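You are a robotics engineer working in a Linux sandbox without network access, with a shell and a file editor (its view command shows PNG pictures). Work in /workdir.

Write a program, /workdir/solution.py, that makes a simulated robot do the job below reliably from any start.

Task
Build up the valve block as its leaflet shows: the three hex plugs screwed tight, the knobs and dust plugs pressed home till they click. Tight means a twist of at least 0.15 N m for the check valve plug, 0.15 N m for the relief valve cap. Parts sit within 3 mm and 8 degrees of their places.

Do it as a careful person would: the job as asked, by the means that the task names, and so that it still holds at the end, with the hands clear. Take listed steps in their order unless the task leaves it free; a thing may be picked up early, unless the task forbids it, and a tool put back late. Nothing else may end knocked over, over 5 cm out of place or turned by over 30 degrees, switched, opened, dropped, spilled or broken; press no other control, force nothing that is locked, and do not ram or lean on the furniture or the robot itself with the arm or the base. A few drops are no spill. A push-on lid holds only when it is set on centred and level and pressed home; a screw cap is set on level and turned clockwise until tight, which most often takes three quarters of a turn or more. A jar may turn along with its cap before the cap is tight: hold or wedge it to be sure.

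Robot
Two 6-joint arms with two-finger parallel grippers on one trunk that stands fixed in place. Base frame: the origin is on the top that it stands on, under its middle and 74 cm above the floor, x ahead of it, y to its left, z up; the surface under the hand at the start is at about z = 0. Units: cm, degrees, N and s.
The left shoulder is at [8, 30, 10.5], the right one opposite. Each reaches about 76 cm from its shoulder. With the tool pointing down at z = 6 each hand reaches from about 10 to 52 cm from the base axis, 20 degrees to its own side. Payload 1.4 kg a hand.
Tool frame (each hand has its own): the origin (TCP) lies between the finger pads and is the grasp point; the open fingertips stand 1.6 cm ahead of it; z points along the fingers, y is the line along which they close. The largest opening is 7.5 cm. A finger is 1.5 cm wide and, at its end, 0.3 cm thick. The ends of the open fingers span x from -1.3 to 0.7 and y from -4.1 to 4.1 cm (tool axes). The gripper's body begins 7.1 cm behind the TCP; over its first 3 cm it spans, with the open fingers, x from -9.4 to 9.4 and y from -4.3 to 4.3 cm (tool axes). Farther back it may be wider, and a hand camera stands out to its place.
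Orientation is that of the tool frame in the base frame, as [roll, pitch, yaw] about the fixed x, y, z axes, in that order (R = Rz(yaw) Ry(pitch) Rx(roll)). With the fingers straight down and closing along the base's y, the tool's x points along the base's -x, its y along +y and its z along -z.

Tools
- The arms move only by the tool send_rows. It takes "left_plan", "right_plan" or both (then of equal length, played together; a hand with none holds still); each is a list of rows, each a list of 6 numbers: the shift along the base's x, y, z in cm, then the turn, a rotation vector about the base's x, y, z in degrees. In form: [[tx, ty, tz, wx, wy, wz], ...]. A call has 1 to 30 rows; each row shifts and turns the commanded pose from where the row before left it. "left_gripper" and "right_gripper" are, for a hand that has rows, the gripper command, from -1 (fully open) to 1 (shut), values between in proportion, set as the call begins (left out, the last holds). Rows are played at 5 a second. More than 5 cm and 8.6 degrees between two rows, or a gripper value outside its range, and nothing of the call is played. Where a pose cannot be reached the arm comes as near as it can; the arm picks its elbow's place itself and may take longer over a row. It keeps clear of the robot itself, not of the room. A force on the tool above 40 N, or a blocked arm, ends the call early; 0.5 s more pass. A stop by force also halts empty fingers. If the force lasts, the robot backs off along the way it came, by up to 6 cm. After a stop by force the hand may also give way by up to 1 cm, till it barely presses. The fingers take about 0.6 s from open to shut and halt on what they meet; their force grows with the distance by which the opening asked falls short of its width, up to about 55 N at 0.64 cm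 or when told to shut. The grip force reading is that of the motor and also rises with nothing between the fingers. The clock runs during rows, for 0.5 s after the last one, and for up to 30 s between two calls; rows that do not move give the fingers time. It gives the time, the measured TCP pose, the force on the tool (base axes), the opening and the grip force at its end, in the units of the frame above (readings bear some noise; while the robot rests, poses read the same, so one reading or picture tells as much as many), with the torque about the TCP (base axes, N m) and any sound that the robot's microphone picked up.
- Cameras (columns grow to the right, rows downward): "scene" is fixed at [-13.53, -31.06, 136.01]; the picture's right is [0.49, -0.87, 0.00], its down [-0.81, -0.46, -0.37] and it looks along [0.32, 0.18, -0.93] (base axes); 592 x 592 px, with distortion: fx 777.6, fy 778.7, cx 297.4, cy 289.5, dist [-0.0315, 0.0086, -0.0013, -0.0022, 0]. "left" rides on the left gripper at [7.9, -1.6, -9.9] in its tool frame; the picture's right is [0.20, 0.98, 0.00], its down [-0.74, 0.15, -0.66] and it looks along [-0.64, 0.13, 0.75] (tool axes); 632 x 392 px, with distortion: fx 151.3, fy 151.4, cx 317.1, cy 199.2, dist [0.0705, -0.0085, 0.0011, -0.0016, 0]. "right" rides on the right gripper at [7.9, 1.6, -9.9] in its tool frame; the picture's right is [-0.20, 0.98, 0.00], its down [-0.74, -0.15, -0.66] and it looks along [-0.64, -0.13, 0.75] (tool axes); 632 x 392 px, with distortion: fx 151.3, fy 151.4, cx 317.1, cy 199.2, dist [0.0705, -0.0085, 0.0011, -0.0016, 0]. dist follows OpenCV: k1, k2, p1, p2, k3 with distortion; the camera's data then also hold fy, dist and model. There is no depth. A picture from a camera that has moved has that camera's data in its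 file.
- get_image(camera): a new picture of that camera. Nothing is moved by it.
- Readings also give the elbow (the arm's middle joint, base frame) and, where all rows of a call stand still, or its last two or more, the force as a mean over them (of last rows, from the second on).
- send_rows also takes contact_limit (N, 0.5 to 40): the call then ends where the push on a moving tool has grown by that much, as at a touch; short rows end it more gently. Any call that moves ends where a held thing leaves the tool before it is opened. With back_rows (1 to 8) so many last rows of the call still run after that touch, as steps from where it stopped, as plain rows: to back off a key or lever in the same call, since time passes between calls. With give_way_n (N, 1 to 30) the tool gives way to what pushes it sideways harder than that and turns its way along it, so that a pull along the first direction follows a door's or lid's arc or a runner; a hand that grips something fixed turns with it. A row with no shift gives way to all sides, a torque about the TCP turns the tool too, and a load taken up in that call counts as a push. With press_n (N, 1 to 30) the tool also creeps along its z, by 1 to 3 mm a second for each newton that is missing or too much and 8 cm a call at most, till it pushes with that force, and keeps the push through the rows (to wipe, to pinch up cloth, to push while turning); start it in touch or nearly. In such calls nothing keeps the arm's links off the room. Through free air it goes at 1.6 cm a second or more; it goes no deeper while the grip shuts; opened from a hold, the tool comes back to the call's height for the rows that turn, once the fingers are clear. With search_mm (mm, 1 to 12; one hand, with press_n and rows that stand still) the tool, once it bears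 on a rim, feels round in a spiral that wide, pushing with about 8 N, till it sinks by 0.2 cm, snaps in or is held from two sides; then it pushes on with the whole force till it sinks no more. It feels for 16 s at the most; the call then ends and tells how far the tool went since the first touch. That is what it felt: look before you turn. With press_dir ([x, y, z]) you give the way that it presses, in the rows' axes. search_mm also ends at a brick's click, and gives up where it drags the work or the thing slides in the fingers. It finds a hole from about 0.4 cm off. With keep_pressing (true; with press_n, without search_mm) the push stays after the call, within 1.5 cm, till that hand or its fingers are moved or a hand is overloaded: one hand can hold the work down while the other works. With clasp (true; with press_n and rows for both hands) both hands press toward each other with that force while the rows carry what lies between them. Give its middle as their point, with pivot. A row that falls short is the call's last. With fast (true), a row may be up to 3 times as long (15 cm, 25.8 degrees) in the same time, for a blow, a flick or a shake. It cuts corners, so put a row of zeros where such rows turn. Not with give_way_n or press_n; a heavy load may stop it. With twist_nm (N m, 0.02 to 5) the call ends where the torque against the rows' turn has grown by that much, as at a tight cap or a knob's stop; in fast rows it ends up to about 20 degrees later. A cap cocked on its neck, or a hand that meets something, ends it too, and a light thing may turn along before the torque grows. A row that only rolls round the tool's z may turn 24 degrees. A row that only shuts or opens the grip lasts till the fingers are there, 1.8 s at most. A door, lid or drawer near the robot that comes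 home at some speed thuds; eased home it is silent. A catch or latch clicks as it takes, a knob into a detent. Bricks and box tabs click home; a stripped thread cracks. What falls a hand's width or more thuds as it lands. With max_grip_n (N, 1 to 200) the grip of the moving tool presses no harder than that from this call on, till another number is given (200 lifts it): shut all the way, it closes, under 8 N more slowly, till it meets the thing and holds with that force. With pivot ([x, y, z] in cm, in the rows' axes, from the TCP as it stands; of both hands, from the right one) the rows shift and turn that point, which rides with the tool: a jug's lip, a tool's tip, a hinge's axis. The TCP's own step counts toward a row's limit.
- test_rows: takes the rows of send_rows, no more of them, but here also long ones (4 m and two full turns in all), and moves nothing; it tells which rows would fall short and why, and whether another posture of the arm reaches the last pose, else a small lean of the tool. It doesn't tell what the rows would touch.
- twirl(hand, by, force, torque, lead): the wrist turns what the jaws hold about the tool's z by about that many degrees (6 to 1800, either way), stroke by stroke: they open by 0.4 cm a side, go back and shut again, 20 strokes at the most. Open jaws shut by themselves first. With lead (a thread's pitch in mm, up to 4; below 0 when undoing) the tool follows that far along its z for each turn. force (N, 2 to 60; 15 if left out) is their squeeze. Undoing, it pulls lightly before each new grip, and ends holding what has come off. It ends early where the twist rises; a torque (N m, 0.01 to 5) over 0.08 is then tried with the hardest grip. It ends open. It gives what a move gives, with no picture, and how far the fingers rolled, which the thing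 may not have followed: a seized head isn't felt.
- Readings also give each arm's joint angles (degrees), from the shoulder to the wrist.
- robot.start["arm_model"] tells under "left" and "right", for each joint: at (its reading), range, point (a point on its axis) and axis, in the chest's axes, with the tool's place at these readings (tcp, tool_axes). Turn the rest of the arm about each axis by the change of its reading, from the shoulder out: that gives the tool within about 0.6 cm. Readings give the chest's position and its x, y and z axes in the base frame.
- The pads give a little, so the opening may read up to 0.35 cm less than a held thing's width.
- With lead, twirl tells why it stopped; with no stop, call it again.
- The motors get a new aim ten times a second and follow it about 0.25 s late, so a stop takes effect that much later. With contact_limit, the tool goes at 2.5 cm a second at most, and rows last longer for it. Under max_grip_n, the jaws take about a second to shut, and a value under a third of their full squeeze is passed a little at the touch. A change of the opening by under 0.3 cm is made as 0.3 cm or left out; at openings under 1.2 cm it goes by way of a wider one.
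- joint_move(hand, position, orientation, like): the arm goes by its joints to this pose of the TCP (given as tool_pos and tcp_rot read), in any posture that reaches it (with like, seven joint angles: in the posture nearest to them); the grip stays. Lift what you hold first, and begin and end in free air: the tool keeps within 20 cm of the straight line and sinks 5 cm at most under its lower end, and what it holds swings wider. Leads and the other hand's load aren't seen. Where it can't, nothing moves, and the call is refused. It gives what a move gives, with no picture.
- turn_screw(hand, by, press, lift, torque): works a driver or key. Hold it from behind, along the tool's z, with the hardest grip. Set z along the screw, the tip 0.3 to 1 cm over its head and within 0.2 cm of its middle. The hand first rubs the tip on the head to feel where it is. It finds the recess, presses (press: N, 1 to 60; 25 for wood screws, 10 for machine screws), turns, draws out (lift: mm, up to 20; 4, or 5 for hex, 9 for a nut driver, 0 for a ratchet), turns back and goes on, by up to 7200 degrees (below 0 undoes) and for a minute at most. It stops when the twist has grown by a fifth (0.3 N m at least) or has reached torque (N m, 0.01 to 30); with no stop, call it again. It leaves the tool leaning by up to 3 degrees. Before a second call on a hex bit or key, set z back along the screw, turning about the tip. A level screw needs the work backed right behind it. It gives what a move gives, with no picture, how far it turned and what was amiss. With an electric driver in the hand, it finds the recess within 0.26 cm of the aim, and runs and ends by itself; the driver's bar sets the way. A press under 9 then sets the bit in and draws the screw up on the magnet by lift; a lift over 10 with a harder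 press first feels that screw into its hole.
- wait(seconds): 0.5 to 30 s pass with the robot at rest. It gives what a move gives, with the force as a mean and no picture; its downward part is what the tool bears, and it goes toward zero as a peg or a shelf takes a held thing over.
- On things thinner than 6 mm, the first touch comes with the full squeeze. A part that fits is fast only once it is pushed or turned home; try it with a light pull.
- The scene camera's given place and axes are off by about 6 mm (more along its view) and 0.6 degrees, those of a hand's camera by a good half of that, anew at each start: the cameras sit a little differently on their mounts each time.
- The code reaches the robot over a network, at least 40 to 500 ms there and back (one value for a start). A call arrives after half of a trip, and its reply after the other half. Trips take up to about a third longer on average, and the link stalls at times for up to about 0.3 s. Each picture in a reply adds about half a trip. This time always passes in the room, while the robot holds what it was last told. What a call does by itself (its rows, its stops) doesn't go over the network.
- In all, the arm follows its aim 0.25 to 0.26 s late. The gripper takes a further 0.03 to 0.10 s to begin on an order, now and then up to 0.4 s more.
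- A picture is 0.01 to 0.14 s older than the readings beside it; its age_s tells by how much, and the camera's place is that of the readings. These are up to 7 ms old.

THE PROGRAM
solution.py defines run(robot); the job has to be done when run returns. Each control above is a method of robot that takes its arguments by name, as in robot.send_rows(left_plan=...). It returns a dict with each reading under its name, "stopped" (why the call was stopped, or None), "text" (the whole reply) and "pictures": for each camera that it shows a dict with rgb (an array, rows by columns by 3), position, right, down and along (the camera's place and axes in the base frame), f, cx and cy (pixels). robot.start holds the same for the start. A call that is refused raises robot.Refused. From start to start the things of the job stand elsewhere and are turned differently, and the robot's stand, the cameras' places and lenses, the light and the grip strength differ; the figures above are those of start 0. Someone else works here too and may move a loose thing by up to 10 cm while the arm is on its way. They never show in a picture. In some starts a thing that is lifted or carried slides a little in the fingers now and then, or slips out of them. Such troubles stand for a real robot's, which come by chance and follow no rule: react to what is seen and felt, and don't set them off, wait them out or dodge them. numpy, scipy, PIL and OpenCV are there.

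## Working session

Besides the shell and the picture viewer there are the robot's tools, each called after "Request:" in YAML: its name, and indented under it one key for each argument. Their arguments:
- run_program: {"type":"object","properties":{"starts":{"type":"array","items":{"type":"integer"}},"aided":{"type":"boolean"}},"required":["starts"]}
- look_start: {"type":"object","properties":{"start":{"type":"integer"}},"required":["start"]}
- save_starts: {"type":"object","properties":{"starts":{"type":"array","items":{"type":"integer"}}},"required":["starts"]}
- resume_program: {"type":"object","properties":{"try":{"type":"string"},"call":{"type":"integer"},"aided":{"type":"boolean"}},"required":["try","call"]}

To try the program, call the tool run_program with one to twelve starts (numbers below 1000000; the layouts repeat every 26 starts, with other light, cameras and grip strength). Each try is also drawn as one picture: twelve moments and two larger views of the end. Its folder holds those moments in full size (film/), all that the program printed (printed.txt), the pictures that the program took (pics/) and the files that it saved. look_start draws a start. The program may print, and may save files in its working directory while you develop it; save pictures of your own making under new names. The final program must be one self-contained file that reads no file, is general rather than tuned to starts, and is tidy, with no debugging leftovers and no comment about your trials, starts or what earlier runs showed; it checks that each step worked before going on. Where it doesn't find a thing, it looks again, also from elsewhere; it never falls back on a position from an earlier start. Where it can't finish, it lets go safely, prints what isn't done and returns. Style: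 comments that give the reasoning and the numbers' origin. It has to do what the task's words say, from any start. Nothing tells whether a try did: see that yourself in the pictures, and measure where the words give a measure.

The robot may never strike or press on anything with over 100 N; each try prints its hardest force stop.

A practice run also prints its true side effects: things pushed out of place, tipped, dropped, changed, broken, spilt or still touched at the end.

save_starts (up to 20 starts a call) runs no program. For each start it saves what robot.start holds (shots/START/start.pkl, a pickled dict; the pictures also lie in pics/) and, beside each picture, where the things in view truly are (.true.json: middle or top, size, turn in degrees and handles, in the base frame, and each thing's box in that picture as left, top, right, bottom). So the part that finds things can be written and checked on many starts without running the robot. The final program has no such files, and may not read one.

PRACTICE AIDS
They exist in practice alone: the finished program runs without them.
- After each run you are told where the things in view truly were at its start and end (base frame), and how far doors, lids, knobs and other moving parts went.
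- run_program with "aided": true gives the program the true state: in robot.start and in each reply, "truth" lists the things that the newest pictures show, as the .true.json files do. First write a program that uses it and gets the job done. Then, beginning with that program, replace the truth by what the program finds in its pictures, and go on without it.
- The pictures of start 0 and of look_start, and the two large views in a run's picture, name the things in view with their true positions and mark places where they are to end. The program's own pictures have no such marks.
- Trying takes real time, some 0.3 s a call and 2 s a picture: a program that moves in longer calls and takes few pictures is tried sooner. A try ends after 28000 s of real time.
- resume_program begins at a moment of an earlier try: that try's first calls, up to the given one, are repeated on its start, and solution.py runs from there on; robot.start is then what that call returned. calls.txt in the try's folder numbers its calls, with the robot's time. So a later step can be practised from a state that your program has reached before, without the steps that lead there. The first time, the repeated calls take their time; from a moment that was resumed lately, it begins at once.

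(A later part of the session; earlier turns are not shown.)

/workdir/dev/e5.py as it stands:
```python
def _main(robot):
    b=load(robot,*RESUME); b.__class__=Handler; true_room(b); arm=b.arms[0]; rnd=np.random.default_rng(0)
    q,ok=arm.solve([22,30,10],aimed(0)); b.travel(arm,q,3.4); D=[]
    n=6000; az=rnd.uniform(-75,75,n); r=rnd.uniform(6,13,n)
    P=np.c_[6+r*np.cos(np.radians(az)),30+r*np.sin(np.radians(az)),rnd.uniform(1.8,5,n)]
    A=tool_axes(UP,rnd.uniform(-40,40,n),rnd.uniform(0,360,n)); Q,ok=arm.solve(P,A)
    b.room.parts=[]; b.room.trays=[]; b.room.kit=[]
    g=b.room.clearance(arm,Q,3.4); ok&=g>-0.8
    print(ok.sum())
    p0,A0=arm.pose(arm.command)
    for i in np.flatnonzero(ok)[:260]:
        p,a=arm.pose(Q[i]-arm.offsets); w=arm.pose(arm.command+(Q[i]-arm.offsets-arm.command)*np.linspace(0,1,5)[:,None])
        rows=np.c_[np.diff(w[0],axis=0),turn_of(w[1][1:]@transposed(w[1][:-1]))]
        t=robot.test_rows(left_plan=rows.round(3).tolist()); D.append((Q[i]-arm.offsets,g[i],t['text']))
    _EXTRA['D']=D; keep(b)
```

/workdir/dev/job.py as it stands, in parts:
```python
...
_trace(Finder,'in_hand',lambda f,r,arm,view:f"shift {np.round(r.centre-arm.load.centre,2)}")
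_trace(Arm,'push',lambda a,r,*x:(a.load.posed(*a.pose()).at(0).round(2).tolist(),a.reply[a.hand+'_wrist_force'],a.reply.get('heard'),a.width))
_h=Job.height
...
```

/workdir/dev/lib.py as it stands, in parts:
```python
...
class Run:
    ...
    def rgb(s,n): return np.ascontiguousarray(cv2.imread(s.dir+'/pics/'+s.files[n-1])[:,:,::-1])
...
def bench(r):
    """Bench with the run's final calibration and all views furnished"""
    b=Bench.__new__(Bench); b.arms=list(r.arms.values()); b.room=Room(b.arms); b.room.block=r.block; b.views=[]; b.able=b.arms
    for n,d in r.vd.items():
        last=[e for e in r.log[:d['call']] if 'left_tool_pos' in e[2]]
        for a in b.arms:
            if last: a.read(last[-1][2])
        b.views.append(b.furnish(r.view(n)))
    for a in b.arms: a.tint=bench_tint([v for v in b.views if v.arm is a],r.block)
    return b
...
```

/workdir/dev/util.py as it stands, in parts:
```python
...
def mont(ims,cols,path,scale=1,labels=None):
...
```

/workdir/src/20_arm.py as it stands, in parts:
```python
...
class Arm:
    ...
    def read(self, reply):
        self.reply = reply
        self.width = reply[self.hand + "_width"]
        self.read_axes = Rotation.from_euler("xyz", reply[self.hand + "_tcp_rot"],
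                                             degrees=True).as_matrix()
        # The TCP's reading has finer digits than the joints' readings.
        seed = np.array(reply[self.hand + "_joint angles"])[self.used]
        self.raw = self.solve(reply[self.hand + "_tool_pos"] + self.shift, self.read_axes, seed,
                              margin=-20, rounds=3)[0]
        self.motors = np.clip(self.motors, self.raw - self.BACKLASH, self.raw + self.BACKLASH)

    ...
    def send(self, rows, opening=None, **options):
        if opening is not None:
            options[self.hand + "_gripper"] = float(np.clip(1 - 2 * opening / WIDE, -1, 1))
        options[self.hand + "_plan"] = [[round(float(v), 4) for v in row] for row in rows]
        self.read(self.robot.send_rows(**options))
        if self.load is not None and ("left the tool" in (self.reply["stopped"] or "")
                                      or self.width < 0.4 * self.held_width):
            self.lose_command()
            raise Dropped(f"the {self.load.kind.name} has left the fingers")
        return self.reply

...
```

Request:
run_program:
  starts: [106,110,111,115,117,118]
  aided: true

```text
start 106: the program ran to its end; ended at 2564 s after 1347 calls; force stops 0; side effects: none; picture: runs/028_start106/film.png
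truly, at the start (base frame, cm): steel ball middle [12.7, -1.1, 1.0], turned 154.0 degrees; check spring middle [34.9, 9.2, 1.0], turned 122.0 degrees; check valve o-ring middle [21.7, 27.5, 2.9], turned -89.0 degrees; return spring middle [18.5, 34.5, 1.1], turned 127.0 degrees; valve spool middle [39.2, 21.5, 4.5], turned -89.0 degrees; steel ball middle [20.6, -20.4, 1.0], turned 38.0 degrees; check spring middle [40.4, -36.7, 2.8], turned -136.0 degrees; check valve o-ring middle [22.3, -37.6, 2.9], turned -90.0 degrees; return spring middle [34.4, 1.6, 1.1], turned 64.0 degrees; valve spool middle [39.7, -31.4, 4.5], turned -90.0 degrees; relief poppet middle [41.2, 6.7, 0.9], turned -168.0 degrees; relief spring middle [46.0, 23.4, 1.4], turned -88.0 degrees; relief valve o-ring middle [33.9, -37.6, 2.9], turned -90.0 degrees; check valve plug middle [12.4, 13.4, 1.4], turned -30.0 degrees; spool knob middle [35.1, 31.9, 1.3], turned -13.0 degrees; dust plug middle [16.8, 1.9, 1.2], turned -179.0 degrees
truly, at the end (base frame, cm): valve spool middle [28.7, -1.9, 6.7], turned -131.0 degrees; valve spool middle [28.7, -8.5, 6.7], turned -51.0 degrees; check valve plug middle [23.6, 1.4, 6.6], turned -77.0 degrees; spool knob middle [28.7, -1.9, 10.7], turned -153.0 degrees; dust plug middle [28.7, 4.3, 6.7], turned -128.0 degrees; check valve plug middle [23.6, -11.8, 6.6], turned -13.0 degrees; spool knob middle [28.7, -8.5, 10.7], turned -110.0 degrees; dust plug middle [28.7, -14.7, 6.7], turned 143.0 degrees; relief valve cap middle [23.6, -5.2, 6.8], turned 169.0 degrees; plain bush middle [24.2, 38.3, 2.6], turned -90.0 degrees; plain bush middle [24.2, 44.5, 2.6], turned -90.0 degrees; valve parts board middle [31.0, -31.7, 1.5], turned -90.0 degrees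; blind bush middle [30.4, 38.3, 1.6], turned -90.0 degrees; dowel pin middle [24.2, 50.7, 3.0], turned -90.0 degrees; flanged bush middle [30.4, 44.5, 1.6], turned -90.0 degrees; thick washer middle [30.4, 50.7, 2.9], turned -90.0 degrees
The valve block is built up.
calls 1347 pics 136 cpu 50

start 110: the program ran to its end; ended at 874 s after 537 calls; force stops 2, the hardest at 115 N; side effects: vb relief cap on the floor; picture: runs/028_start110/film.png
truly, at the start (base frame, cm): steel ball middle [33.6, -8.6, 1.0], turned 49.0 degrees; check spring middle [18.9, 10.4, 1.0], turned 11.0 degrees; check valve o-ring middle [21.9, 34.3, 2.9], turned -90.0 degrees; return spring middle [29.7, 12.7, 1.1], turned -169.0 degrees; valve spool middle [39.3, 28.1, 4.5], turned -90.0 degrees; steel ball middle [33.7, -40.1, 1.0], turned 63.0 degrees; check spring middle [32.4, -1.9, 1.0], turned 81.0 degrees; check valve o-ring middle [23.0, -32.9, 2.9], turned -91.0 degrees; return spring middle [23.9, -22.2, 2.9], turned 146.0 degrees; valve spool middle [40.6, -27.1, 4.5], turned -91.0 degrees; relief poppet middle [35.8, 32.8, 2.7], turned 16.0 degrees; relief spring middle [16.1, 28.2, 1.4], turned -64.0 degrees; relief valve o-ring middle [34.6, -33.2, 2.9], turned -91.0 degrees; check valve plug middle [41.1, 1.8, 1.4], turned -155.0 degrees; spool knob middle [34.2, 22.5, 3.1], turned -122.0 degrees; dust plug middle [41.7, -6.3, 1.2], turned -112.0 degrees
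truly, at the end (base frame, cm): check spring middle [23.7, 6.4, 4.1], turned 59.0 degrees; check valve o-ring middle [23.6, 6.4, 6.2], turned -166.0 degrees; return spring middle [29.7, 12.7, 1.1], turned -169.0 degrees; valve spool middle [39.2, 28.2, 4.5], turned -91.0 degrees; steel ball middle [23.6, -6.8, 2.5], turned 144.0 degrees; check spring middle [23.5, -6.9, 4.1], turned 99.0 degrees; check valve o-ring middle [28.3, -15.9, 0.2], turned 28.0 degrees; return spring middle [23.8, -22.7, 2.9], turned 146.0 degrees; valve spool middle [40.6, -27.4, 4.5], turned -91.0 degrees; relief poppet middle [23.5, -0.3, 1.5], turned -60.0 degrees; relief spring middle [23.7, -0.2, 3.8], turned -154.0 degrees; relief valve o-ring middle [23.9, -29.3, 2.0], turned -78.0 degrees; check valve plug middle [41.1, 1.8, 1.4], turned -155.0 degrees; spool knob middle [34.0, 22.6, 3.1], turned -123.0 degrees; dust plug middle [41.7, -6.3, 1.2], turned -112.0 degrees; check valve plug middle [34.6, 7.1, 1.4], turned 24.0 degrees
Not done: the fingers do not hold the relief valve cap's head
calls 537 pics 82 cpu 30

start 111: the program ran to its end; ended at 591 s after 301 calls; force stops 2, the hardest at 45 N; side effects: none; picture: runs/028_start111/film.png
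truly, at the start (base frame, cm): steel ball middle [43.7, 37.2, 1.0], turned -122.0 degrees; check spring middle [38.6, 39.1, 2.8], turned -60.0 degrees; check valve o-ring middle [22.3, 37.2, 2.9], turned -90.0 degrees; return spring middle [29.0, 20.8, 1.1], turned 96.0 degrees; valve spool middle [39.7, 31.0, 4.5], turned -90.0 degrees; steel ball middle [17.3, 3.5, 1.0], turned -5.0 degrees; check spring middle [16.5, -6.1, 1.0], turned 67.0 degrees; check valve o-ring middle [22.3, -27.6, 2.9], turned -90.0 degrees; return spring middle [38.9, -3.4, 1.1], turned 109.0 degrees; valve spool middle [39.7, -21.4, 4.5], turned -90.0 degrees; relief poppet middle [31.3, 41.8, 0.9], turned -176.0 degrees; relief spring middle [21.9, 19.3, 1.4], turned -138.0 degrees; relief valve o-ring middle [33.9, -27.6, 2.9], turned -90.0 degrees; check valve plug middle [16.6, 31.9, 1.4], turned 6.0 degrees; spool knob middle [33.4, 32.8, 3.1], turned -169.0 degrees; dust plug middle [36.0, 6.2, 1.2], turned 48.0 degrees
truly, at the end (base frame, cm): check valve o-ring middle [19.6, 36.1, 2.9], turned -84.0 degrees; return spring middle [29.0, 20.8, 1.1], turned 96.0 degrees; valve spool middle [37.4, 31.7, 4.5], turned -84.0 degrees; check spring middle [23.7, -1.8, 4.1], turned 46.0 degrees; check valve o-ring middle [24.1, 11.6, 6.4], turned -12.0 degrees; return spring middle [38.9, -3.4, 1.1], turned 109.0 degrees; valve spool middle [39.7, -21.5, 4.5], turned -89.0 degrees; relief spring middle [23.5, 4.7, 3.8], turned -168.0 degrees; relief valve o-ring middle [23.6, 4.7, 6.2], turned -34.0 degrees; check valve plug middle [15.7, 31.7, 1.4], turned -7.0 degrees; spool knob middle [31.0, 32.8, 3.1], turned -163.0 degrees; dust plug middle [36.0, 6.2, 1.2], turned 48.0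 degrees; check valve plug middle [16.4, -20.0, 1.4], turned 124.0 degrees; spool knob middle [27.9, -35.8, 1.3], turned 180.0 degrees; dust plug middle [38.1, -8.8, 1.2], turned 71.0 degrees; relief valve cap middle [44.6, -20.6, 1.6], turned -50.0 degrees
Not done: there is no way to take the check valve o-ring
calls 301 pics 76 cpu 44

start 115: the program ran to its end; ended at 499 s after 279 calls; force stops 0; side effects: none; picture: runs/028_start115/film.png
truly, at the start (base frame, cm): steel ball middle [27.7, 18.4, 2.8], turned 59.0 degrees; check spring middle [35.3, 3.3, 1.0], turned 144.0 degrees; check valve o-ring middle [22.3, 22.2, 2.9], turned -90.0 degrees; return spring middle [38.7, 8.1, 2.9], turned -175.0 degrees; valve spool middle [39.7, 16.0, 4.5], turned -90.0 degrees; steel ball middle [16.2, -47.5, 1.0], turned 116.0 degrees; check spring middle [32.3, -25.0, 1.0], turned -25.0 degrees; check valve o-ring middle [22.3, -42.6, 2.9], turned -90.0 degrees; return spring middle [16.8, -25.7, 1.1], turned -27.0 degrees; valve spool middle [39.7, -36.4, 4.5], turned -90.0 degrees; relief poppet middle [14.8, 10.3, 0.9], turned -126.0 degrees; relief spring middle [14.0, -4.4, 1.4], turned 173.0 degrees; relief valve o-ring middle [33.9, -42.6, 2.9], turned -90.0 degrees; check valve plug middle [18.2, -19.8, 1.4], turned -46.0 degrees; spool knob middle [17.5, 19.0, 1.3], turned -87.0 degrees; dust plug middle [39.6, -12.8, 1.2], turned 141.0 degrees
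truly, at the end (base frame, cm): check spring middle [23.7, -3.6, 4.1], turned 121.0 degrees; check valve o-ring middle [24.0, 19.3, 2.0], turned 125.0 degrees; return spring middle [38.7, 8.2, 2.9], turned -175.0 degrees; valve spool middle [39.8, 16.1, 4.5], turned -91.0 degrees; steel ball middle [23.5, -16.8, 2.5], turned 168.0 degrees; check spring middle [23.6, -16.9, 4.1], turned 12.0 degrees; check valve o-ring middle [22.3, -42.6, 2.9], turned -90.0 degrees; return spring middle [16.8, -25.7, 1.1], turned -27.0 degrees; valve spool middle [39.7, -36.5, 4.5], turned -90.0 degrees; relief spring middle [24.0, -9.9, 6.7], turned 149.0 degrees; relief valve o-ring middle [23.1, -10.0, 7.4], turned -44.0 degrees; check valve plug middle [18.2, -19.8, 1.4], turned -46.0 degrees; spool knob middle [17.5, 19.0, 1.3], turned -87.0 degrees; dust plug middle [39.6, -12.8, 1.2], turned 141.0 degrees; check valve plug middle [28.3, -36.9, 3.2], turned 113.0 degrees; spool knob middle [47.2, -37.8, 1.3], turned 136.0 degrees
Not done: there is no place for the check valve o-ring
calls 279 pics 59 cpu 24

start 117: the program ran to its end; ended at 1459 s after 691 calls; force stops 0; side effects: none; picture: runs/028_start117/film.png
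truly, at the start (base frame, cm): steel ball middle [39.4, -7.4, 1.0], turned 90.0 degrees; check spring middle [27.2, 8.5, 2.8], turned -54.0 degrees; check valve o-ring middle [20.8, 11.5, 2.9], turned -85.0 degrees; return spring middle [40.5, -17.5, 1.1], turned 173.0 degrees; valve spool middle [38.6, 6.7, 4.5], turned -85.0 degrees; steel ball middle [30.7, -62.5, 1.0], turned 121.0 degrees; check spring middle [38.2, -54.0, 2.8], turned 140.0 degrees; return spring middle [34.5, -42.8, 2.9], turned 81.0 degrees; valve spool middle [39.7, -46.4, 4.5], turned -90.0 degrees; relief poppet middle [14.3, -1.9, 0.9], turned -110.0 degrees; relief spring middle [13.1, 15.2, 1.4], turned 106.0 degrees; relief valve o-ring middle [33.9, -52.6, 2.9], turned -90.0 degrees; check valve plug middle [34.9, -21.7, 1.4], turned -2.0 degrees; spool knob middle [37.1, 12.8, 3.1], turned 10.0 degrees; dust plug middle [9.2, -0.5, 1.2], turned 168.0 degrees; check valve plug middle [36.8, -33.9, 1.4], turned -165.0 degrees
truly, at the end (base frame, cm): check spring middle [23.7, -13.7, 4.1], turned -69.0 degrees; check valve o-ring middle [20.8, 11.5, 2.9], turned -85.0 degrees; return spring middle [40.5, -17.5, 1.1], turned 173.0 degrees; valve spool middle [38.6, 6.7, 4.5], turned -85.0 degrees; steel ball middle [23.5, -26.8, 2.5], turned 102.0 degrees; check spring middle [23.6, -26.7, 4.1], turned -179.0 degrees; check valve o-ring middle [22.3, -52.6, 2.9], turned -90.0 degrees; return spring middle [34.5, -42.8, 2.9], turned 81.0 degrees; valve spool middle [39.7, -46.4, 4.5], turned -90.0 degrees; relief poppet middle [23.6, -20.2, 1.5], turned 166.0 degrees; relief spring middle [23.9, -20.0, 6.7], turned 105.0 degrees; relief valve o-ring middle [34.1, -52.5, 2.9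], turned -89.0 degrees; check valve plug middle [34.9, -21.7, 1.4], turned -2.0 degrees; spool knob middle [37.1, 12.8, 3.1], turned 10.0 degrees; dust plug middle [9.2, -0.5, 1.2], turned 168.0 degrees; check valve plug middle [36.8, -33.9, 1.4], turned -165.0 degrees
Not done: no relief valve o-ring could be taken
calls 691 pics 265 cpu 95

start 118: the program ran to its end; ended at 174 s after 67 calls; force stops 0; side effects: none; picture: runs/028_start118/film.png
truly, at the start (base frame, cm): steel ball middle [32.8, 18.3, 2.8], turned 73.0 degrees; check valve o-ring middle [22.3, 34.5, 2.9], turned -95.0 degrees; return spring middle [39.6, 5.0, 1.1], turned 26.0 degrees; valve spool middle [39.1, 26.7, 4.5], turned -95.0 degrees; steel ball middle [16.1, 3.4, 1.0], turned 82.0 degrees; check spring middle [18.3, -12.7, 1.0], turned 167.0 degrees; check valve o-ring middle [23.2, -31.4, 2.9], turned -89.0 degrees; return spring middle [26.6, -41.6, 1.1], turned 15.0 degrees; valve spool middle [40.6, -25.0, 4.5], turned -89.0 degrees; relief spring middle [46.6, 33.0, 1.4], turned -156.0 degrees; relief valve o-ring middle [34.8, -31.3, 2.9], turned -89.0 degrees; check valve plug middle [47.5, 25.1, 1.4], turned 128.0 degrees; spool knob middle [32.8, 33.9, 3.1], turned -118.0 degrees; dust plug middle [38.2, 11.1, 1.2], turned 13.0 degrees; check valve plug middle [25.0, -25.5, 3.2], turned 177.0 degrees; spool knob middle [16.9, -31.2, 1.3], turned 130.0 degrees
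truly, at the end (base frame, cm): steel ball middle [32.8, 18.3, 2.8], turned 73.0 degrees; check spring middle [29.4, 13.0, 1.0], turned 55.0 degrees; check valve o-ring middle [22.3, 34.5, 2.9], turned -95.0 degrees; return spring middle [39.6, 5.0, 1.1], turned 26.0 degrees; valve spool middle [39.1, 26.7, 4.5], turned -95.0 degrees; steel ball middle [16.1, 3.4, 1.0], turned 82.0 degrees; check spring middle [18.3, -12.7, 1.0], turned 167.0 degrees; check valve o-ring middle [23.2, -31.4, 2.9], turned -89.0 degrees; return spring middle [26.6, -41.6, 1.1], turned 15.0 degrees; valve spool middle [40.6, -25.0, 4.5], turned -89.0 degrees; relief poppet middle [15.1, 27.1, 0.9], turned -33.0 degrees; relief spring middle [46.6, 33.0, 1.4], turned -156.0 degrees; relief valve o-ring middle [34.8, -31.3, 2.9], turned -89.0 degrees; check valve plug middle [47.5, 25.1, 1.4], turned 128.0 degrees; spool knob middle [32.8, 33.9, 3.1], turned -118.0 degrees; dust plug middle [38.2, 11.1, 1.2], turned 13.0 degrees
Not done: there is no way to take the relief poppet
calls 67 pics 29 cpu 17
```

```bash
cd /workdir && LIM=26 python dev/sum.py 28
```

```text
== 106 (L2) The valve block is built up. | calls 1347 pics 136 cpu 50
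  [99 p35] [steel ball +6.6] take w 1.75 truth-belief(tool) [0.56 0.02 0.01] tilt 3
  [102 p36] [steel ball +6.6] hover w 1.75 truth-belief(tool) [ 0.53 0.19 -0.3 ] tilt 4
  [172 p50] [ck spring -6.6] recheck gone truth-belief [-6.11 5.41 -0. ] tilt 0
  [216 p58] [rel o-ring +0.0] BAD fit [ truth [ 0.22 -0.08 0.12] tilt 9
  [270 p66] [ck o-ring -6.6] BAD fit [ truth [0.56 0.02 0.22] tilt 18
  [330 p69] [rel cap +0.0] !! lower Trouble the relief valve cap does not go in hops -0.29 -0.17 -0.17 -0.21 -0.31 -0.16 -0.09 -0.14 -0.3 -0.36 -0.2
  [337 p69] [rel cap +0.0] set_down
  [382 p72] [rel cap +0.0] hops -0.51 -0.49 -0.39 -0.41 -0.4 -0.44 -0.44 -0.93
  [672 p84] [ck plug -6.6] !! lower Trouble the check valve plug does not go in hops -0.28 -0.35 -0.3 -0.37 -0.33 -0.36 -0.31 -0.35 -0.27 -0.29 -0.38
  [678 p84] [ck plug -6.6] set_down
  [734 p87] [ck plug -6.6] !! lower Trouble the check valve plug does not go in hops -0.52 -0.52 -0.48 -0.53 -0.45 -0.57 -0.49 -0.55 -0.46 -0.53 -0.55
  [740 p87] [ck plug -6.6] set_down
  [804 p90] [ck plug -6.6] !! lower Trouble the check valve plug does not go in hops -0.37 -0.45 -0.35 -0.43 -0.35 -0.48 -0.39 -0.4 -0.39 -0.42 -0.43
  [810 p90] [ck plug -6.6] set_down
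  [869 p93] [ck plug -6.6] !! lower Trouble the check valve plug does not go in hops -0.44 -0.47 -0.42 -0.41 -0.44 -0.49 -0.44 -0.42 -0.44 -0.45 -0.41
  [875 p93] [ck plug -6.6] set_down
  [949 p96] [ck plug -6.6] !! lower Trouble the check valve plug does not go in hops -0.4 -0.43 -0.4 -0.41 -0.42 -0.49 -0.44 -0.42 -0.4 -0.41 -0.43
  [955 p96] [ck plug -6.6] set_down
  [998 p99] [ck plug -6.6] hops -0.39 -0.42 -0.42 -0.39 -0.38 -0.77
  [1001 p100] [ck plug -6.6] BAD fit [ truth [-0.04 0.02 0.75] tilt 12
  [1005 p101] [ck plug -6.6] !! tighten Trouble the fingers do not hold the check valve plug's head
  [1009 p102] [ck plug -6.6] !! tighten Trouble the fingers do not hold the check valve plug's head
  [1165 p115] [spool +3.3] hops 0.06 0.1 -1.02
  [1308 p131] [red dust plug +9.5] hops -0.4 -0.45 -0.44 -0.45 -0.38 -0.93
  [1314 p131] [red dust plug +9.5] STOP left None ["left hand out of reach, approached as far as the arm can: row 1 (row 1: t
== 110 (L6) Not done: the fingers do not hold the relief valve cap's head | calls 537 pics 82 cpu 30
  [183 p51] [ck spring -6.6] look_at <check spring [32.36 -1.92 1. ] t0 g2.5 m0.55> -> pic51 | 
  [232 p53] [ck spring -6.6] hops -0.97 -0.99 -0.97 -0.96 -1.01 -1.2
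  [253 p58] [rel o-ring +0.0] BAD fit [ truth [ 1.23 -0.4 0.32] tilt 0
  [368 p69] [rel cap +0.0] !! lower Trouble the relief valve cap does not go in hops -0.32 -0.33 -0.3 -0.32 -0.35 -0.19 -0.23 -0.29 -0.26 -0.42 -0.37
  [375 p69] [rel cap +0.0] set_down
  [435 p72] [rel cap +0.0] !! lower Trouble the relief valve cap does not go in hops -0.38 -0.35 -0.35 -0.43 -0.44 -0.38 -0.28 -0.5 -0.41 -0.32 -0.3
  [441 p72] [rel cap +0.0] set_down
  [495 p75] [rel cap +0.0] hops -0.45 -0.43 -0.35 -0.38 -0.43 -0.51 -0.69
  [508 p77] [rel cap +0.0] STOP left stopped in row 1 (left hand): the force on the tool passed its limit at 40 N (th
  [508 p77] [rel cap +0.0] !! tighten Trouble the fingers do not hold the relief valve cap's head
  [509 p77] [rel cap +0.0] STOP left stopped in row 5 (left hand): the force on the tool passed its limit at 115 N (t
  [509 p77] [rel cap +0.0] !! travel Trouble the left arm did not get there
  [510 p77] [rel cap +0.0] heard thud, thud
  [515 p78] [rel cap +0.0] !! tighten Trouble the fingers do not hold the relief valve cap's head
  [520 p79] [rel cap +0.0] !! tighten Trouble the fingers do not hold the relief valve cap's head
  [526 p80] [rel cap +0.0] !! tighten Trouble the fingers do not hold the relief valve cap's head
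  [530 p81] [rel cap +0.0] !! tighten Trouble the fingers do not hold the relief valve cap's head
  [535 p82] [rel cap +0.0] !! tighten Trouble the fingers do not hold the relief valve cap's head
== 111 (L7) Not done: there is no way to take the check valve o-ring | calls 301 pics 76 cpu 44
  [104 p35] [steel ball +6.6] !! take Trouble the fingers shut to 0.0 cm, which is no steel ball
  [106 p35] [steel ball +6.6] STOP left stopped in row 13 (left hand): the force on the tool passed its limit at 43 N (t
  [106 p35] [steel ball +6.6] !! travel Trouble the left arm did not get there
  [108 p36] [steel ball +6.6] recheck <steel ball [16.67 3.76 0.95] t0 g0.8 m0.33> | truth-belief [ 0.63 -0.26 0.05] tilt 0
  [109 p36] [steel ball +6.6] STOP left stopped in row 8 (left hand): the force on the tool passed its limit at 45 N (th
  [109 p36] [steel ball +6.6] !! travel Trouble the left arm did not get there
  [111 p37] [steel ball +6.6] recheck gone truth-belief [-1.77 1.34 0.05] tilt 145
  [130 p41] [steel ball -6.6] SEARCH steel ball
  [191 p53] [ck spring +6.6] recheck gone truth-belief [-2.94 0.44 -0. ] tilt 0
  [215 p58] [ck spring -6.6] recheck gone truth-belief [-2.88 4.42 -0. ] tilt 0
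  [259 p67] [ck o-ring +6.6] recheck gone truth-belief [-2.68 -1.26 0.02] tilt 0
  [288 p71] [ck o-ring +6.6] BAD fit [ truth [0.31 0.09 0.12] tilt 13
  [290 p72] [ck o-ring -6.6] recheck gone 
  [290 p72] [ck o-ring -6.6] SEARCH check valve o-ring [ 33.61 -27.89 2.88]
  [298 p76] [ck o-ring -6.6] !! plan_grip Trouble there is no way to take the check valve o-ring
  [298 p76] [ck o-ring -6.6] !! plan_grip Trouble there is no way to take the check valve o-ring
  [298 p76] [ck o-ring -6.6] !! plan_grip Trouble there is no way to take the check valve o-ring
  [298 p76] [ck o-ring -6.6] !! plan_grip Trouble there is no way to take the check valve o-ring
  [298 p76] [ck o-ring -6.6] !! plan_grip Trouble there is no way to take the check valve o-ring
  [298 p76] [ck o-ring -6.6] !! plan_grip Trouble there is no way to take the check valve o-ring
  [298 p76] [ck o-ring -6.6] !! plan_grip Trouble there is no way to take the check valve o-ring
== 115 (L11) Not done: there is no place for the check valve o-ring | calls 279 pics 59 cpu 24
  [193 p44] [rel spring +0.0] hops -1.03 -1.0 -0.98 -0.99 -1.03 -1.19 -1.13 -1.16 -1.08 -1.23
  [196 p45] [rel spring +0.0] BAD fit [ truth [0.24 0.15 2.9 ] tilt 55
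  [260 p57] [rel o-ring +0.0] BAD fit [ truth [-0.56 0.05 1.12] tilt 49
  [272 p59] [ck o-ring +6.6] !! hover Trouble the check valve o-ring cannot be brought to its seat in this grip
  [273 p59] [ck o-ring +6.6] !! set_down Trouble there is no place for the check valve o-ring
  [274 p59] [ck o-ring +6.6] !! set_down Trouble there is no place for the check valve o-ring
  [275 p59] [ck o-ring +6.6] !! set_down Trouble there is no place for the check valve o-ring
  [276 p59] [ck o-ring +6.6] !! set_down Trouble there is no place for the check valve o-ring
  [276 p59] [ck o-ring +6.6] !! set_down Trouble there is no place for the check valve o-ring
  [276 p59] [ck o-ring +6.6] !! set_down Trouble there is no place for the check valve o-ring
  [277 p59] [ck o-ring +6.6] heard thud
== 117 (L13) Not done: no relief valve o-ring could be taken | calls 691 pics 265 cpu 95
  [141 p42] [rel spring +0.0] take w 2.06 truth-belief(tool) [ 0.58 -0.14 -0.31] tilt 1
  [144 p43] [rel spring +0.0] hover w 2.06 truth-belief(tool) [ 0.91 0.09 -0.96] tilt 0
  [156 p44] [rel spring +0.0] BAD fit [ truth [0.15 0.18 2.9 ] tilt 54
  [170 p47] [ck spring +6.6] hover w 1.66 truth-belief(tool) [ 0.52 0.11 -0.44] tilt 1
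  [200 p47] [ck spring +6.6] hops -0.92 -0.95 -0.94 -0.96 -0.96 -1.48
  [237 p53] [rel o-ring +0.0] !! take Trouble the fingers shut to 0.0 cm, which is no relief valve o-ring
  [237 p53] [rel o-ring +0.0] SEARCH relief valve o-ring
  [324 p93] [rel o-ring +0.0] !! fetch Trouble no relief valve o-ring could be taken
  [324 p93] [rel o-ring +0.0] SEARCH relief valve o-ring
  [408 p132] [rel o-ring +0.0] !! fetch Trouble no relief valve o-ring could be taken
  [408 p132] [rel o-ring +0.0] SEARCH relief valve o-ring
  [493 p172] [rel o-ring +0.0] !! fetch Trouble no relief valve o-ring could be taken
  [493 p172] [rel o-ring +0.0] SEARCH relief valve o-ring
  [575 p210] [rel o-ring +0.0] !! fetch Trouble no relief valve o-ring could be taken
  [575 p210] [rel o-ring +0.0] SEARCH relief valve o-ring
  [636 p239] [rel o-ring +0.0] recheck <relief valve o-ring [ 34.5 -52.47 2.08] t0 g4.2 m0.62> | truth-belief [-0.4 -0.03 0.82] tilt 0
  [636 p239] [rel o-ring +0.0] !! plan_grip Trouble there is no way to take the relief valve o-ring
  [638 p240] [rel o-ring +0.0] recheck <relief valve o-ring [ 34.6 -52.63 2.08] t0 g4.4 m0.65> | truth-belief [-0.5 0.13 0.82] tilt 0
  [638 p240] [rel o-ring +0.0] !! plan_grip Trouble there is no way to take the relief valve o-ring
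  [640 p241] [rel o-ring +0.0] recheck <relief valve o-ring [ 34.5 -52.53 2.08] t0 g4.8 m0.73> | truth-belief [-0.4 0.03 0.82] tilt 0
  [640 p241] [rel o-ring +0.0] !! plan_grip Trouble there is no way to take the relief valve o-ring
  [642 p242] [rel o-ring +0.0] recheck <relief valve o-ring [ 34.58 -52.61 2.08] t0 g4.8 m0.73> | truth-belief [-0.48 0.11 0.82] tilt 0
  [642 p242] [rel o-ring +0.0] !! plan_grip Trouble there is no way to take the relief valve o-ring
  [644 p243] [rel o-ring +0.0] recheck <relief valve o-ring [ 34.48 -52.59 2.08] t0 g4.8 m0.72> | truth-belief [-0.38 0.09 0.82] tilt 0
  [644 p243] [rel o-ring +0.0] !! plan_grip Trouble there is no way to take the relief valve o-ring
  [646 p244] [rel o-ring +0.0] recheck <relief valve o-ring [ 34.52 -52.67 2.08] t0 g4.9 m0.73> | truth-belief [-0.42 0.17 0.82] tilt 0
  ... 45 more
== 118 (L14) Not done: there is no way to take the relief poppet | calls 67 pics 29 cpu 17
  [64 p29] [rel poppet +0.0] !! plan_grip Trouble there is no way to take the relief poppet
  [64 p29] [rel poppet +0.0] !! plan_grip Trouble there is no way to take the relief poppet
  [64 p29] [rel poppet +0.0] !! plan_grip Trouble there is no way to take the relief poppet
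  [64 p29] [rel poppet +0.0] !! plan_grip Trouble there is no way to take the relief poppet
  [64 p29] [rel poppet +0.0] !! plan_grip Trouble there is no way to take the relief poppet
  [64 p29] [rel poppet +0.0] !! plan_grip Trouble there is no way to take the relief poppet
  [64 p29] [rel poppet +0.0] !! plan_grip Trouble there is no way to take the relief poppet
```

```bash
cd /workdir
cat > dev/n.sh <<'E'
#!/bin/bash
# n.sh run start from to  : notes between calls
awk -v a=$3 -v b=$4 '{c=substr($1,2)+0} c>=a&&c<=b' /workdir/runs/$(printf %03d $1)_start$2/notes.txt | grep -v SNAP | sed -E 's/ +/ /g; s/(plan_grip).*-> /\1 /; s/(take) grip\([^)]*\)/\1/; s/(recheck) <[^>]*>/\1/; s/ [0-9]+s\]/]/' | cut -c1-${W:-190}
E
chmod +x dev/n.sh; W=330 dev/n.sh 28 110 494 516; echo; W=260 dev/n.sh 28 111 90 112
```

```text
[495 p75] height -0.69 [23.37 0.31 5.81] [0.9, -2.6, 6.6] 
[495 p75] lower left [relief valve cap +0.0] -> [ 0.08 -0.09 -0.08] | 
[498 p76] fit [relief valve cap +0.0] -> None | pic76 no truth
[508 p77] STOP left stopped in row 1 (left hand): the force on the tool passed its limit at 40 N (the readings are from after the stop); the commanded pose is now the measured one []
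[508 p77] !! tighten Trouble the fingers do not hold the relief valve cap's head
[508 p77] RECOVER
[509 p77] STOP left stopped in row 5 (left hand): the force on the tool passed its limit at 115 N (the readings are from after the stop); the commanded pose is now the measured one []
[509 p77] !! travel Trouble the left arm did not get there
[509 p77] RECOVER
[510 p77] heard thud, thud
[515 p78] !! tighten Trouble the fingers do not hold the relief valve cap's head
[515 p78] RECOVER

[90 p34] fit [relief poppet +0.0] -> None | pic34 truth [-0.07 -0.21 0. ] tilt 0
[90 p34] FIT [steel ball +6.6] cpu 21
[90 p34] plan_grip grip(left tilt 0 op 3.2 direct True q [-10. 38. 79. 64. 90. -0.]) | 
[92 p35] recheck pic35 -> <steel ball [43.48 36.86 0.95] t0 g0.8 m0.40> | truth-belief [0.22 0.34 0.05] tilt 0
[92 p35] plan_grip grip(left tilt 0 op 3.2 direct True q [-11. 38. 79. 63. 90. 9.]) | 
[104 p35] !! take Trouble the fingers shut to 0.0 cm, which is no steel ball
[104 p35] RECOVER
[104 p35] FIT [steel ball +6.6] cpu 24
[104 p35] plan_grip grip(left tilt 0 op 3.2 direct True q [ 73. 14. 114. 52. 90. -57.]) | 
[106 p35] STOP left stopped in row 13 (left hand): the force on the tool passed its limit at 43 N (the readings are from after the stop); the commanded pose is now the measured one []
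[106 p35] !! travel Trouble the left arm did not get there
[106 p35] RECOVER
[106 p35] FIT [steel ball +6.6] cpu 27
[106 p35] plan_grip grip(left tilt 0 op 3.2 direct True q [ 73. 14. 114. 52. 90. -57.]) | 
[108 p36] recheck pic36 -> <steel ball [16.67 3.76 0.95] t0 g0.8 m0.33> | truth-belief [ 0.63 -0.26 0.05] tilt 0
[108 p36] plan_grip grip(left tilt 0 op 3.2 direct True q [ 74. 14. 113. 52. 90. -46.]) | 
[109 p36] STOP left stopped in row 8 (left hand): the force on the tool passed its limit at 45 N (the readings are from after the stop); the commanded pose is now the measured one []
[109 p36] !! travel Trouble the left arm did not get there
[109 p36] RECOVER
[109 p36] FIT [steel ball +6.6] cpu 28
[109 p36] plan_grip grip(left tilt 0 op 3.2 direct True q [ 72. 16. 111. 53. 90. -28.]) | 
[111 p37] recheck pic37 -> None | truth-belief [-1.77 1.34 0.05] tilt 145
[111 p37] plan_grip grip(left tilt 0 op 3.2 direct True q [ 71. 14. 114. 52. 90. -9.]) | 
```

```bash
cd /workdir && cat dev/zoom.py | head -40; cat dev/util.py | head -30
```

```text
from lib import *
import sys
def zoom(rn,ns,cols=6,k=2.0,box=(115,235,265,375)):
    r=Run(rn); mont([cv2.resize(r.rgb(n)[box[0]:box[1],box[2]:box[3]],None,fx=k,fy=k,interpolation=cv2.INTER_CUBIC) for n in ns if n<=len(r.files)],cols,'../v/a.png',1,ns)
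if __name__=='__main__': zoom((int(sys.argv[1]),int(sys.argv[2])),eval(sys.argv[3]))
import cv2,numpy as np,pickle
def mont(ims,cols,path,scale=1,labels=None):
    out=[]
    for i,im in enumerate(ims):
        im=np.ascontiguousarray(im[:,:,::-1]) if im.ndim==3 else cv2.cvtColor(im,cv2.COLOR_GRAY2BGR)
        if scale!=1: im=cv2.resize(im,None,fx=scale,fy=scale,interpolation=cv2.INTER_CUBIC if scale>1 else cv2.INTER_AREA)
        if labels is not None: cv2.putText(im,str(labels[i]),(3,13),0,0.45,(0,255,255),1)
        out.append(im)
    H=max(o.shape[0] for o in out);W=max(o.shape[1] for o in out)
    out=[cv2.copyMakeBorder(o,0,H-o.shape[0],0,W-o.shape[1],0) for o in out]
    while len(out)%cols: out.append(out[0]*0)
    cv2.imwrite(path,np.vstack([np.hstack(out[i:i+cols]) for i in range(0,len(out),cols)]))
def pics(run):
    L=pickle.load(open(f'/workdir/runs/{run}/log.pkl','rb'))
    return [(e[1],e[2],e[3],e[4]['pictures'][e[1]],e[4].get('truth')) for e in L if e[0]=='pic']
```

```bash
cd /workdir/dev && cat > calls.py <<'E'
from lib import *
import sys
def calls(rn,a,b):
    r=Run(rn)
    for i in range(a-1,b):
        n,k,q=r.log[i]
        if n!='send_rows': print(i+1,n); continue
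        h='left' if 'left_plan' in k else 'right'; rows=np.array(k[h+'_plan'])
        print(i+1,h[0],len(rows),'sum',rows.sum(0).round(1),{x.replace(h+'_',''):round(y,2) for x,y in k.items() if 'plan' not in x},'pos',np.array(q[h+'_tool_pos']),'rot',np.round(q[h+'_tcp_rot']),'F',np.round(q[h+'_wrist_force']),'w',q[h+'_width'],(q['stopped'] or '')[:20],q.get('heard') or '')
if __name__=='__main__': calls((int(sys.argv[1]),int(sys.argv[2])),int(sys.argv[3]),int(sys.argv[4]))
E
python calls.py 28 110 497 511; python calls.py 28 111 102 110
python - <<'E'
from lib import *
r=Run((28,110)); r2=Run((28,111))
mont([r.rgb(76),r.rgb(77),r2.rgb(35),r2.rgb(36)],2,'../v/a.png',1,['110 p76','110 p77','111 p35','111 p36'])
print(r2.extra['offsets'],r2.extra['block'],r2.extra['shift'])
E
```

```text
497 l 6 sum [-0.  -0.   3.3  0.   0.1  0. ] {} pos [23.31  0.92 12.14] rot [-179.   -1.  122.] F [-2.  3. -2.] w 4.01  
498 get_image
499 l 20 sum [ 0.6 -0.6 -0.3 -3.1 -0.2 91.2] {'gripper': -0.23} pos [23.91  0.54 11.27] rot [ 179.   -0. -147.] F [ 1. -3.  0.] w 4.61  
500 get_image
501 l 7 sum [-0.7 -0.4 -3.2  1.4  1.4 -1. ] {} pos [23.6   0.33  9.15] rot [ 179.   -0. -148.] F [-0. -0.  1.] w 4.61  
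502 l 4 sum [ 1.1  0.   0.9 -0.6 -3.2 -0.1] {} pos [23.71  0.38  9.19] rot [ 179.    0. -148.] F [ 1. -0.  0.] w 4.61  
503 l 4 sum [-0.3 -0.4  0.2 -1.4  1.2  0. ] {} pos [23.62  0.33  9.2 ] rot [ 179.   -0. -148.] F [-0.  0. -0.] w 4.61  
504 l 4 sum [ 0.  -0.1  0.  -0.3 -0.1  0.1] {} pos [23.62  0.32  9.2 ] rot [ 179.   -0. -148.] F [ 1. -1.  0.] w 4.63  
505 l 4 sum [ 0.3  0.  -0.1  0.2 -1.   0. ] {} pos [23.65  0.32  9.19] rot [ 179.   -0. -148.] F [0. 1. 0.] w 4.63  
506 l 4 sum [ 0.2 -0.2 -0.  -0.5 -0.4  0. ] {} pos [23.65  0.3   9.19] rot [ 179.   -0. -148.] F [-0.  1.  1.] w 4.63  
507 l 4 sum [ 0.1 -0.1  0.  -0.3 -0.2 -0. ] {} pos [23.68  0.31  9.19] rot [ 179.    0. -148.] F [-1.  0.  1.] w 4.63  
508 l 6 sum [0. 0. 0. 0. 0. 0.] {'max_grip_n': 20, 'gripper': 1.0} pos [23.89  0.15  9.66] rot [-180.    0. -148.] F [ 2. -0.  1.] w 4.08 stopped in row 1 (le 
509 l 5 sum [0.  0.2 1.5 0.7 2.4 0.1] {'gripper': -0.23} pos [24.47  0.9  11.62] rot [ 179.    2. -147.] F [ 1. -1.  1.] w 4.97 stopped in row 5 (le 
510 l 5 sum [-0.9 -1.1 -1.9 -1.6  2.9 -0.1] {'gripper': -0.23} pos [24.1   0.33 10.21] rot [ 179.   -0. -148.] F [0. 0. 1.] w 4.56  thud, thud
511 get_image
102 l 7 sum [0. 0. 0. 0. 0. 0.] {'max_grip_n': 30, 'gripper': 1.0} pos [46.06 36.42  1.29] rot [-178.    4. -161.] F [-0. -0. 21.] w 0.0  
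103 l 4 sum [0. 0. 0. 0. 0. 0.] {'max_grip_n': 200, 'gripper': 0.15} pos [46.55 35.04  1.45] rot [-175.    5. -161.] F [-0. -3. 20.] w 3.16  
104 l 7 sum [ 4.2 -1.2  3.6 -2.9 -9.7  0. ] {} pos [46.75 34.94  1.61] rot [-175.    4. -161.] F [-8. -2.  6.] w 3.2  
105 l 30 sum [ -18.   -27.8    8.7    8.6   -6.4 -102.1] {'gripper': 0.15} pos [31.3   8.33  8.55] rot [175.   9.  97.] F [ 1. -2.  0.] w 3.2  
106 l 16 sum [-11.1  -3.  -10.2   5.5   0.9 -50.1] {'gripper': 0.15} pos [26.69  4.79  8.68] rot [165. -10.  52.] F [-2.  0.  5.] w 3.2 stopped in row 13 (l 
107 l 10 sum [-8.8 -0.5 -5.7  3.6 18.7 -3. ] {'gripper': 0.15} pos [23.83  3.34  8.29] rot [167.  -8.  52.] F [ 6.  2. 26.] w 3.12  
108 get_image
109 l 8 sum [-6.8  0.6 -3.3  3.2 13.1  9.7] {'gripper': 0.15} pos [23.99  3.17  8.72] rot [163. -11.  54.] F [2. 0. 1.] w 3.2 stopped in row 8 (le 
110 l 13 sum [-7.3  2.1 -5.5  3.8 23.  25.2] {'gripper': 0.15} pos [16.19  4.93  3.05] rot [-176.   -3.   76.] F [-0. -0.  1.] w 3.2  
{'left': array([-0.15,  0.5 ,  0.32, -1.45, -1.33,  1.12]), 'right': array([ 0.06,  0.69,  0.31, -0.44,  1.23,  2.5 ])} (np.float64(26.170822321010217), np.float64(4.902676601059494), np.float64(-0.18643079257880574)) {'left': array([-0.36,  0.35,  0.32]), 'right': array([-0.22,  0.16,  0.31])}
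```

View /workdir/v/a.png

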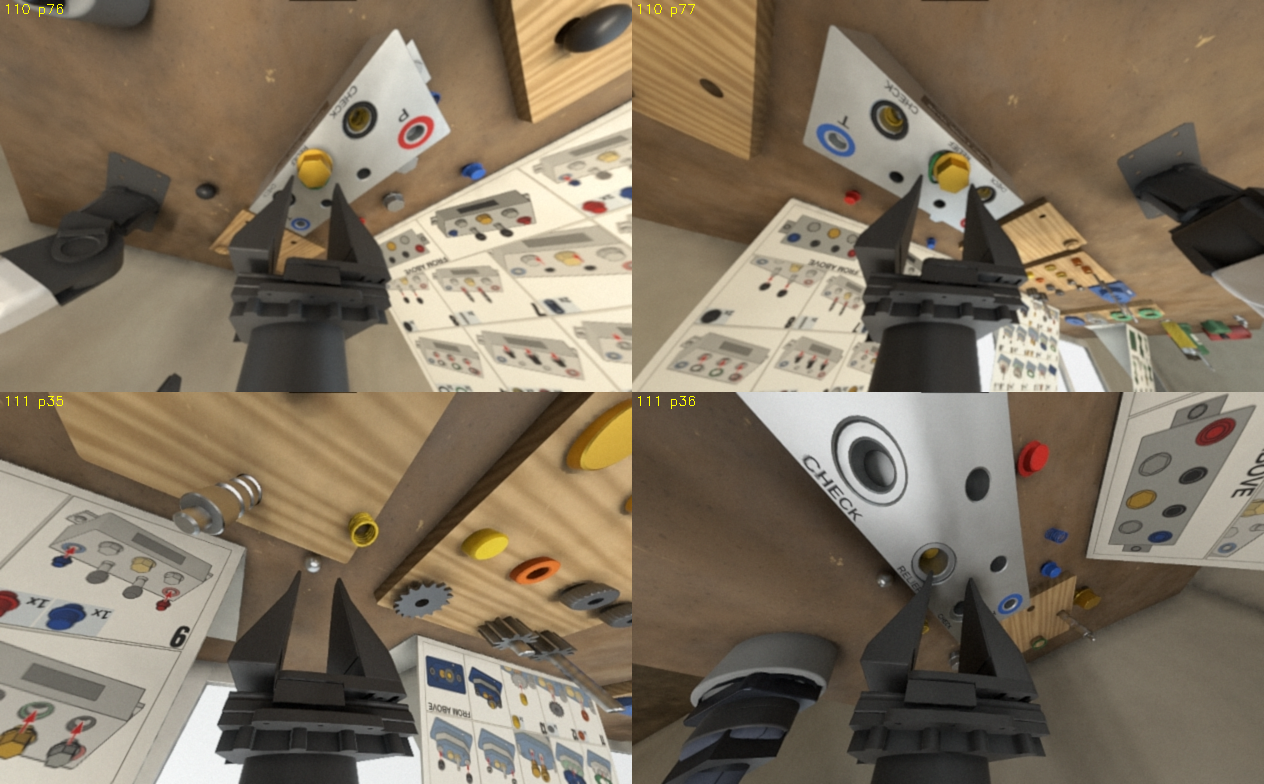

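```bash
cd /workdir/dev && python calls.py 28 111 91 101 | cut -c1-170; python - <<'E'
from lib import *
r=Run((28,111))
print([k for k in r.log[100][2]]); print(r.log[100][2]['text'][-500:])
for m in r.extra['moves']:
    if 91<=m[1]<=101: print(m[1],'goal-start',m[3][-1]-m[2],'miss',m[4]-m[3][-1])
E
```

```text
91 l 28 sum [ 19.   32.1  -7.5 -20.    3.7  57.3] {'gripper': 0.15} pos [43.45 37.6   4.99] rot [ 179.   -0. -171.] F [0. 1. 2.] w 3.16  
92 get_image
93 l 3 sum [ 0.1 -0.3  0.9 -0.2 -1.8 12.1] {'gripper': 0.15} pos [43.38 37.03  4.79] rot [ 179.   -0. -161.] F [3. 0. 1.] w 3.16  
94 l 5 sum [-0.1 -0.6 -2.8 -0.3  1.7 -0.9] {'gripper': 0.15} pos [43.14 36.73  3.31] rot [ 178.   -1. -161.] F [1. 1. 4.] w 3.16  
95 l 5 sum [ 0.2  0.  -0.9  0.  -0.3 -1.2] {} pos [43.14 36.75  3.27] rot [ 179.   -1. -161.] F [ 3.  0. 10.] w 3.16  
96 l 5 sum [ 0.3 -0.1 -0.7  0.1 -0.6  0.9] {} pos [43.15 36.73  3.26] rot [ 178.   -1. -161.] F [ 2.  0. 13.] w 3.16  
97 l 4 sum [ 0.6  0.1 -0.6  0.2 -1.  -0.6] {} pos [43.18 36.73  3.24] rot [ 178.   -1. -161.] F [ 2.  1. 16.] w 3.16  
98 l 4 sum [ 0.3 -0.  -0.9  0.1 -0.4 -0.1] {} pos [43.2  36.73  3.18] rot [ 178.   -1. -162.] F [-1.  0. 17.] w 3.16  
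99 l 4 sum [ 0.2  0.3 -0.8 -0.6 -0.5  0.7] {} pos [43.17 36.84  3.17] rot [ 178.   -0. -161.] F [-1. -0. 21.] w 3.16  
100 l 4 sum [ 0.2 -0.  -0.9 -0.2  0.2  0. ] {} pos [43.18 36.77  3.12] rot [ 178.   -0. -161.] F [-2.  0. 25.] w 3.16  
101 l 4 sum [ 0.1 -0.  -1.  -0.2  0.3  0. ] {} pos [43.18 36.79  3.08] rot [ 178.   -0. -161.] F [-3. -1. 28.] w 3.16  
['stopped', 'text', 'time', 'left_tool_pos', 'left_tcp_rot', 'left_wrist_force', 'left_mean force', 'left_torque', 'left_width', 'left_grasp_force', 'left_joint angles', 'left_elbow', 'right_tool_pos', 'right_tcp_rot', 'right_wrist_force', 'right_mean force', 'right_torque', 'right_width', 'right_grasp_force', 'right_joint angles', 'right_elbow', "left joints allow a turn about the tool's z of", 'chest position', 'chest axes', 'truth', 'pictures']
right_tool_pos: [23.4, -28.15, 23.1]
right_tcp_rot: [179.5, 21.6, -171.9]
right_wrist_force: [-0.4, -0.1, -0.9]
right_mean force: [-0.12, 0.05, -0.37]
right_torque: [-0.03, 0.01, 0.02]
right_width: 7.48
right_grasp_force: 0.1
right_joint angles: [5.3, -24.8, 0.0, 98.6, 84.7, 88.5, -2.6]
right_elbow: [-3.0, -30.82, 34.51]
left joints allow a turn about the tool's z of: [130.0, -110.0]
chest position: [-0.0, -0.0, 10.47]
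chest axes: [[1.0, 0.0, 0.0004], [0.0, 1.0, 0.0004], [-0.0004, -0.0004, 1.0]]
91 goal-start [-64.29  18.21 -14.7   -4.34   0.2   -3.88] miss [-0.3   0.11 -0.59  0.17 -0.02 -0.41]
93 goal-start [-0.16 -0.25  0.82 -0.26 -0.02  9.96] miss [-0.16  0.25 -0.38  0.18  0.02 -0.49]
94 goal-start [ 0.16  0.43  3.18 -3.66 -0.02  0.49] miss [-0.1  -0.39  0.18  0.48  0.02  0.05]
95 goal-start [ 0.1   0.79  1.02 -2.08 -0.02 -0.05] miss [-0.1  -0.78 -0.95  1.98  0.02 -0.07]
96 goal-start [ 0.1   0.78  0.95 -1.98 -0.02  0.07] miss [-0.09 -0.75 -0.95  1.98  0.02 -0.03]
97 goal-start [ 0.09  0.75  0.95 -1.98 -0.02  0.03] miss [-0.06 -0.75 -0.91  1.85  0.02 -0.03]
98 goal-start [ 0.06  0.75  0.91 -1.85 -0.02  0.03] miss [ 0.03 -0.67 -0.91  1.8   0.17 -0.03]
99 goal-start [-0.03  0.67  0.91 -1.8  -0.17  0.03] miss [ 0.03 -0.99 -0.42  1.31  0.17 -0.03]
100 goal-start [-0.03  0.99  0.42 -1.31 -0.17  0.03] miss [ 0.03 -0.99 -0.33  1.2   0.17 -0.03]
101 goal-start [-0.03  0.99  0.33 -1.2  -0.17  0.03] miss [ 0.03 -0.86 -0.35  1.2   0.17 -0.03]
```

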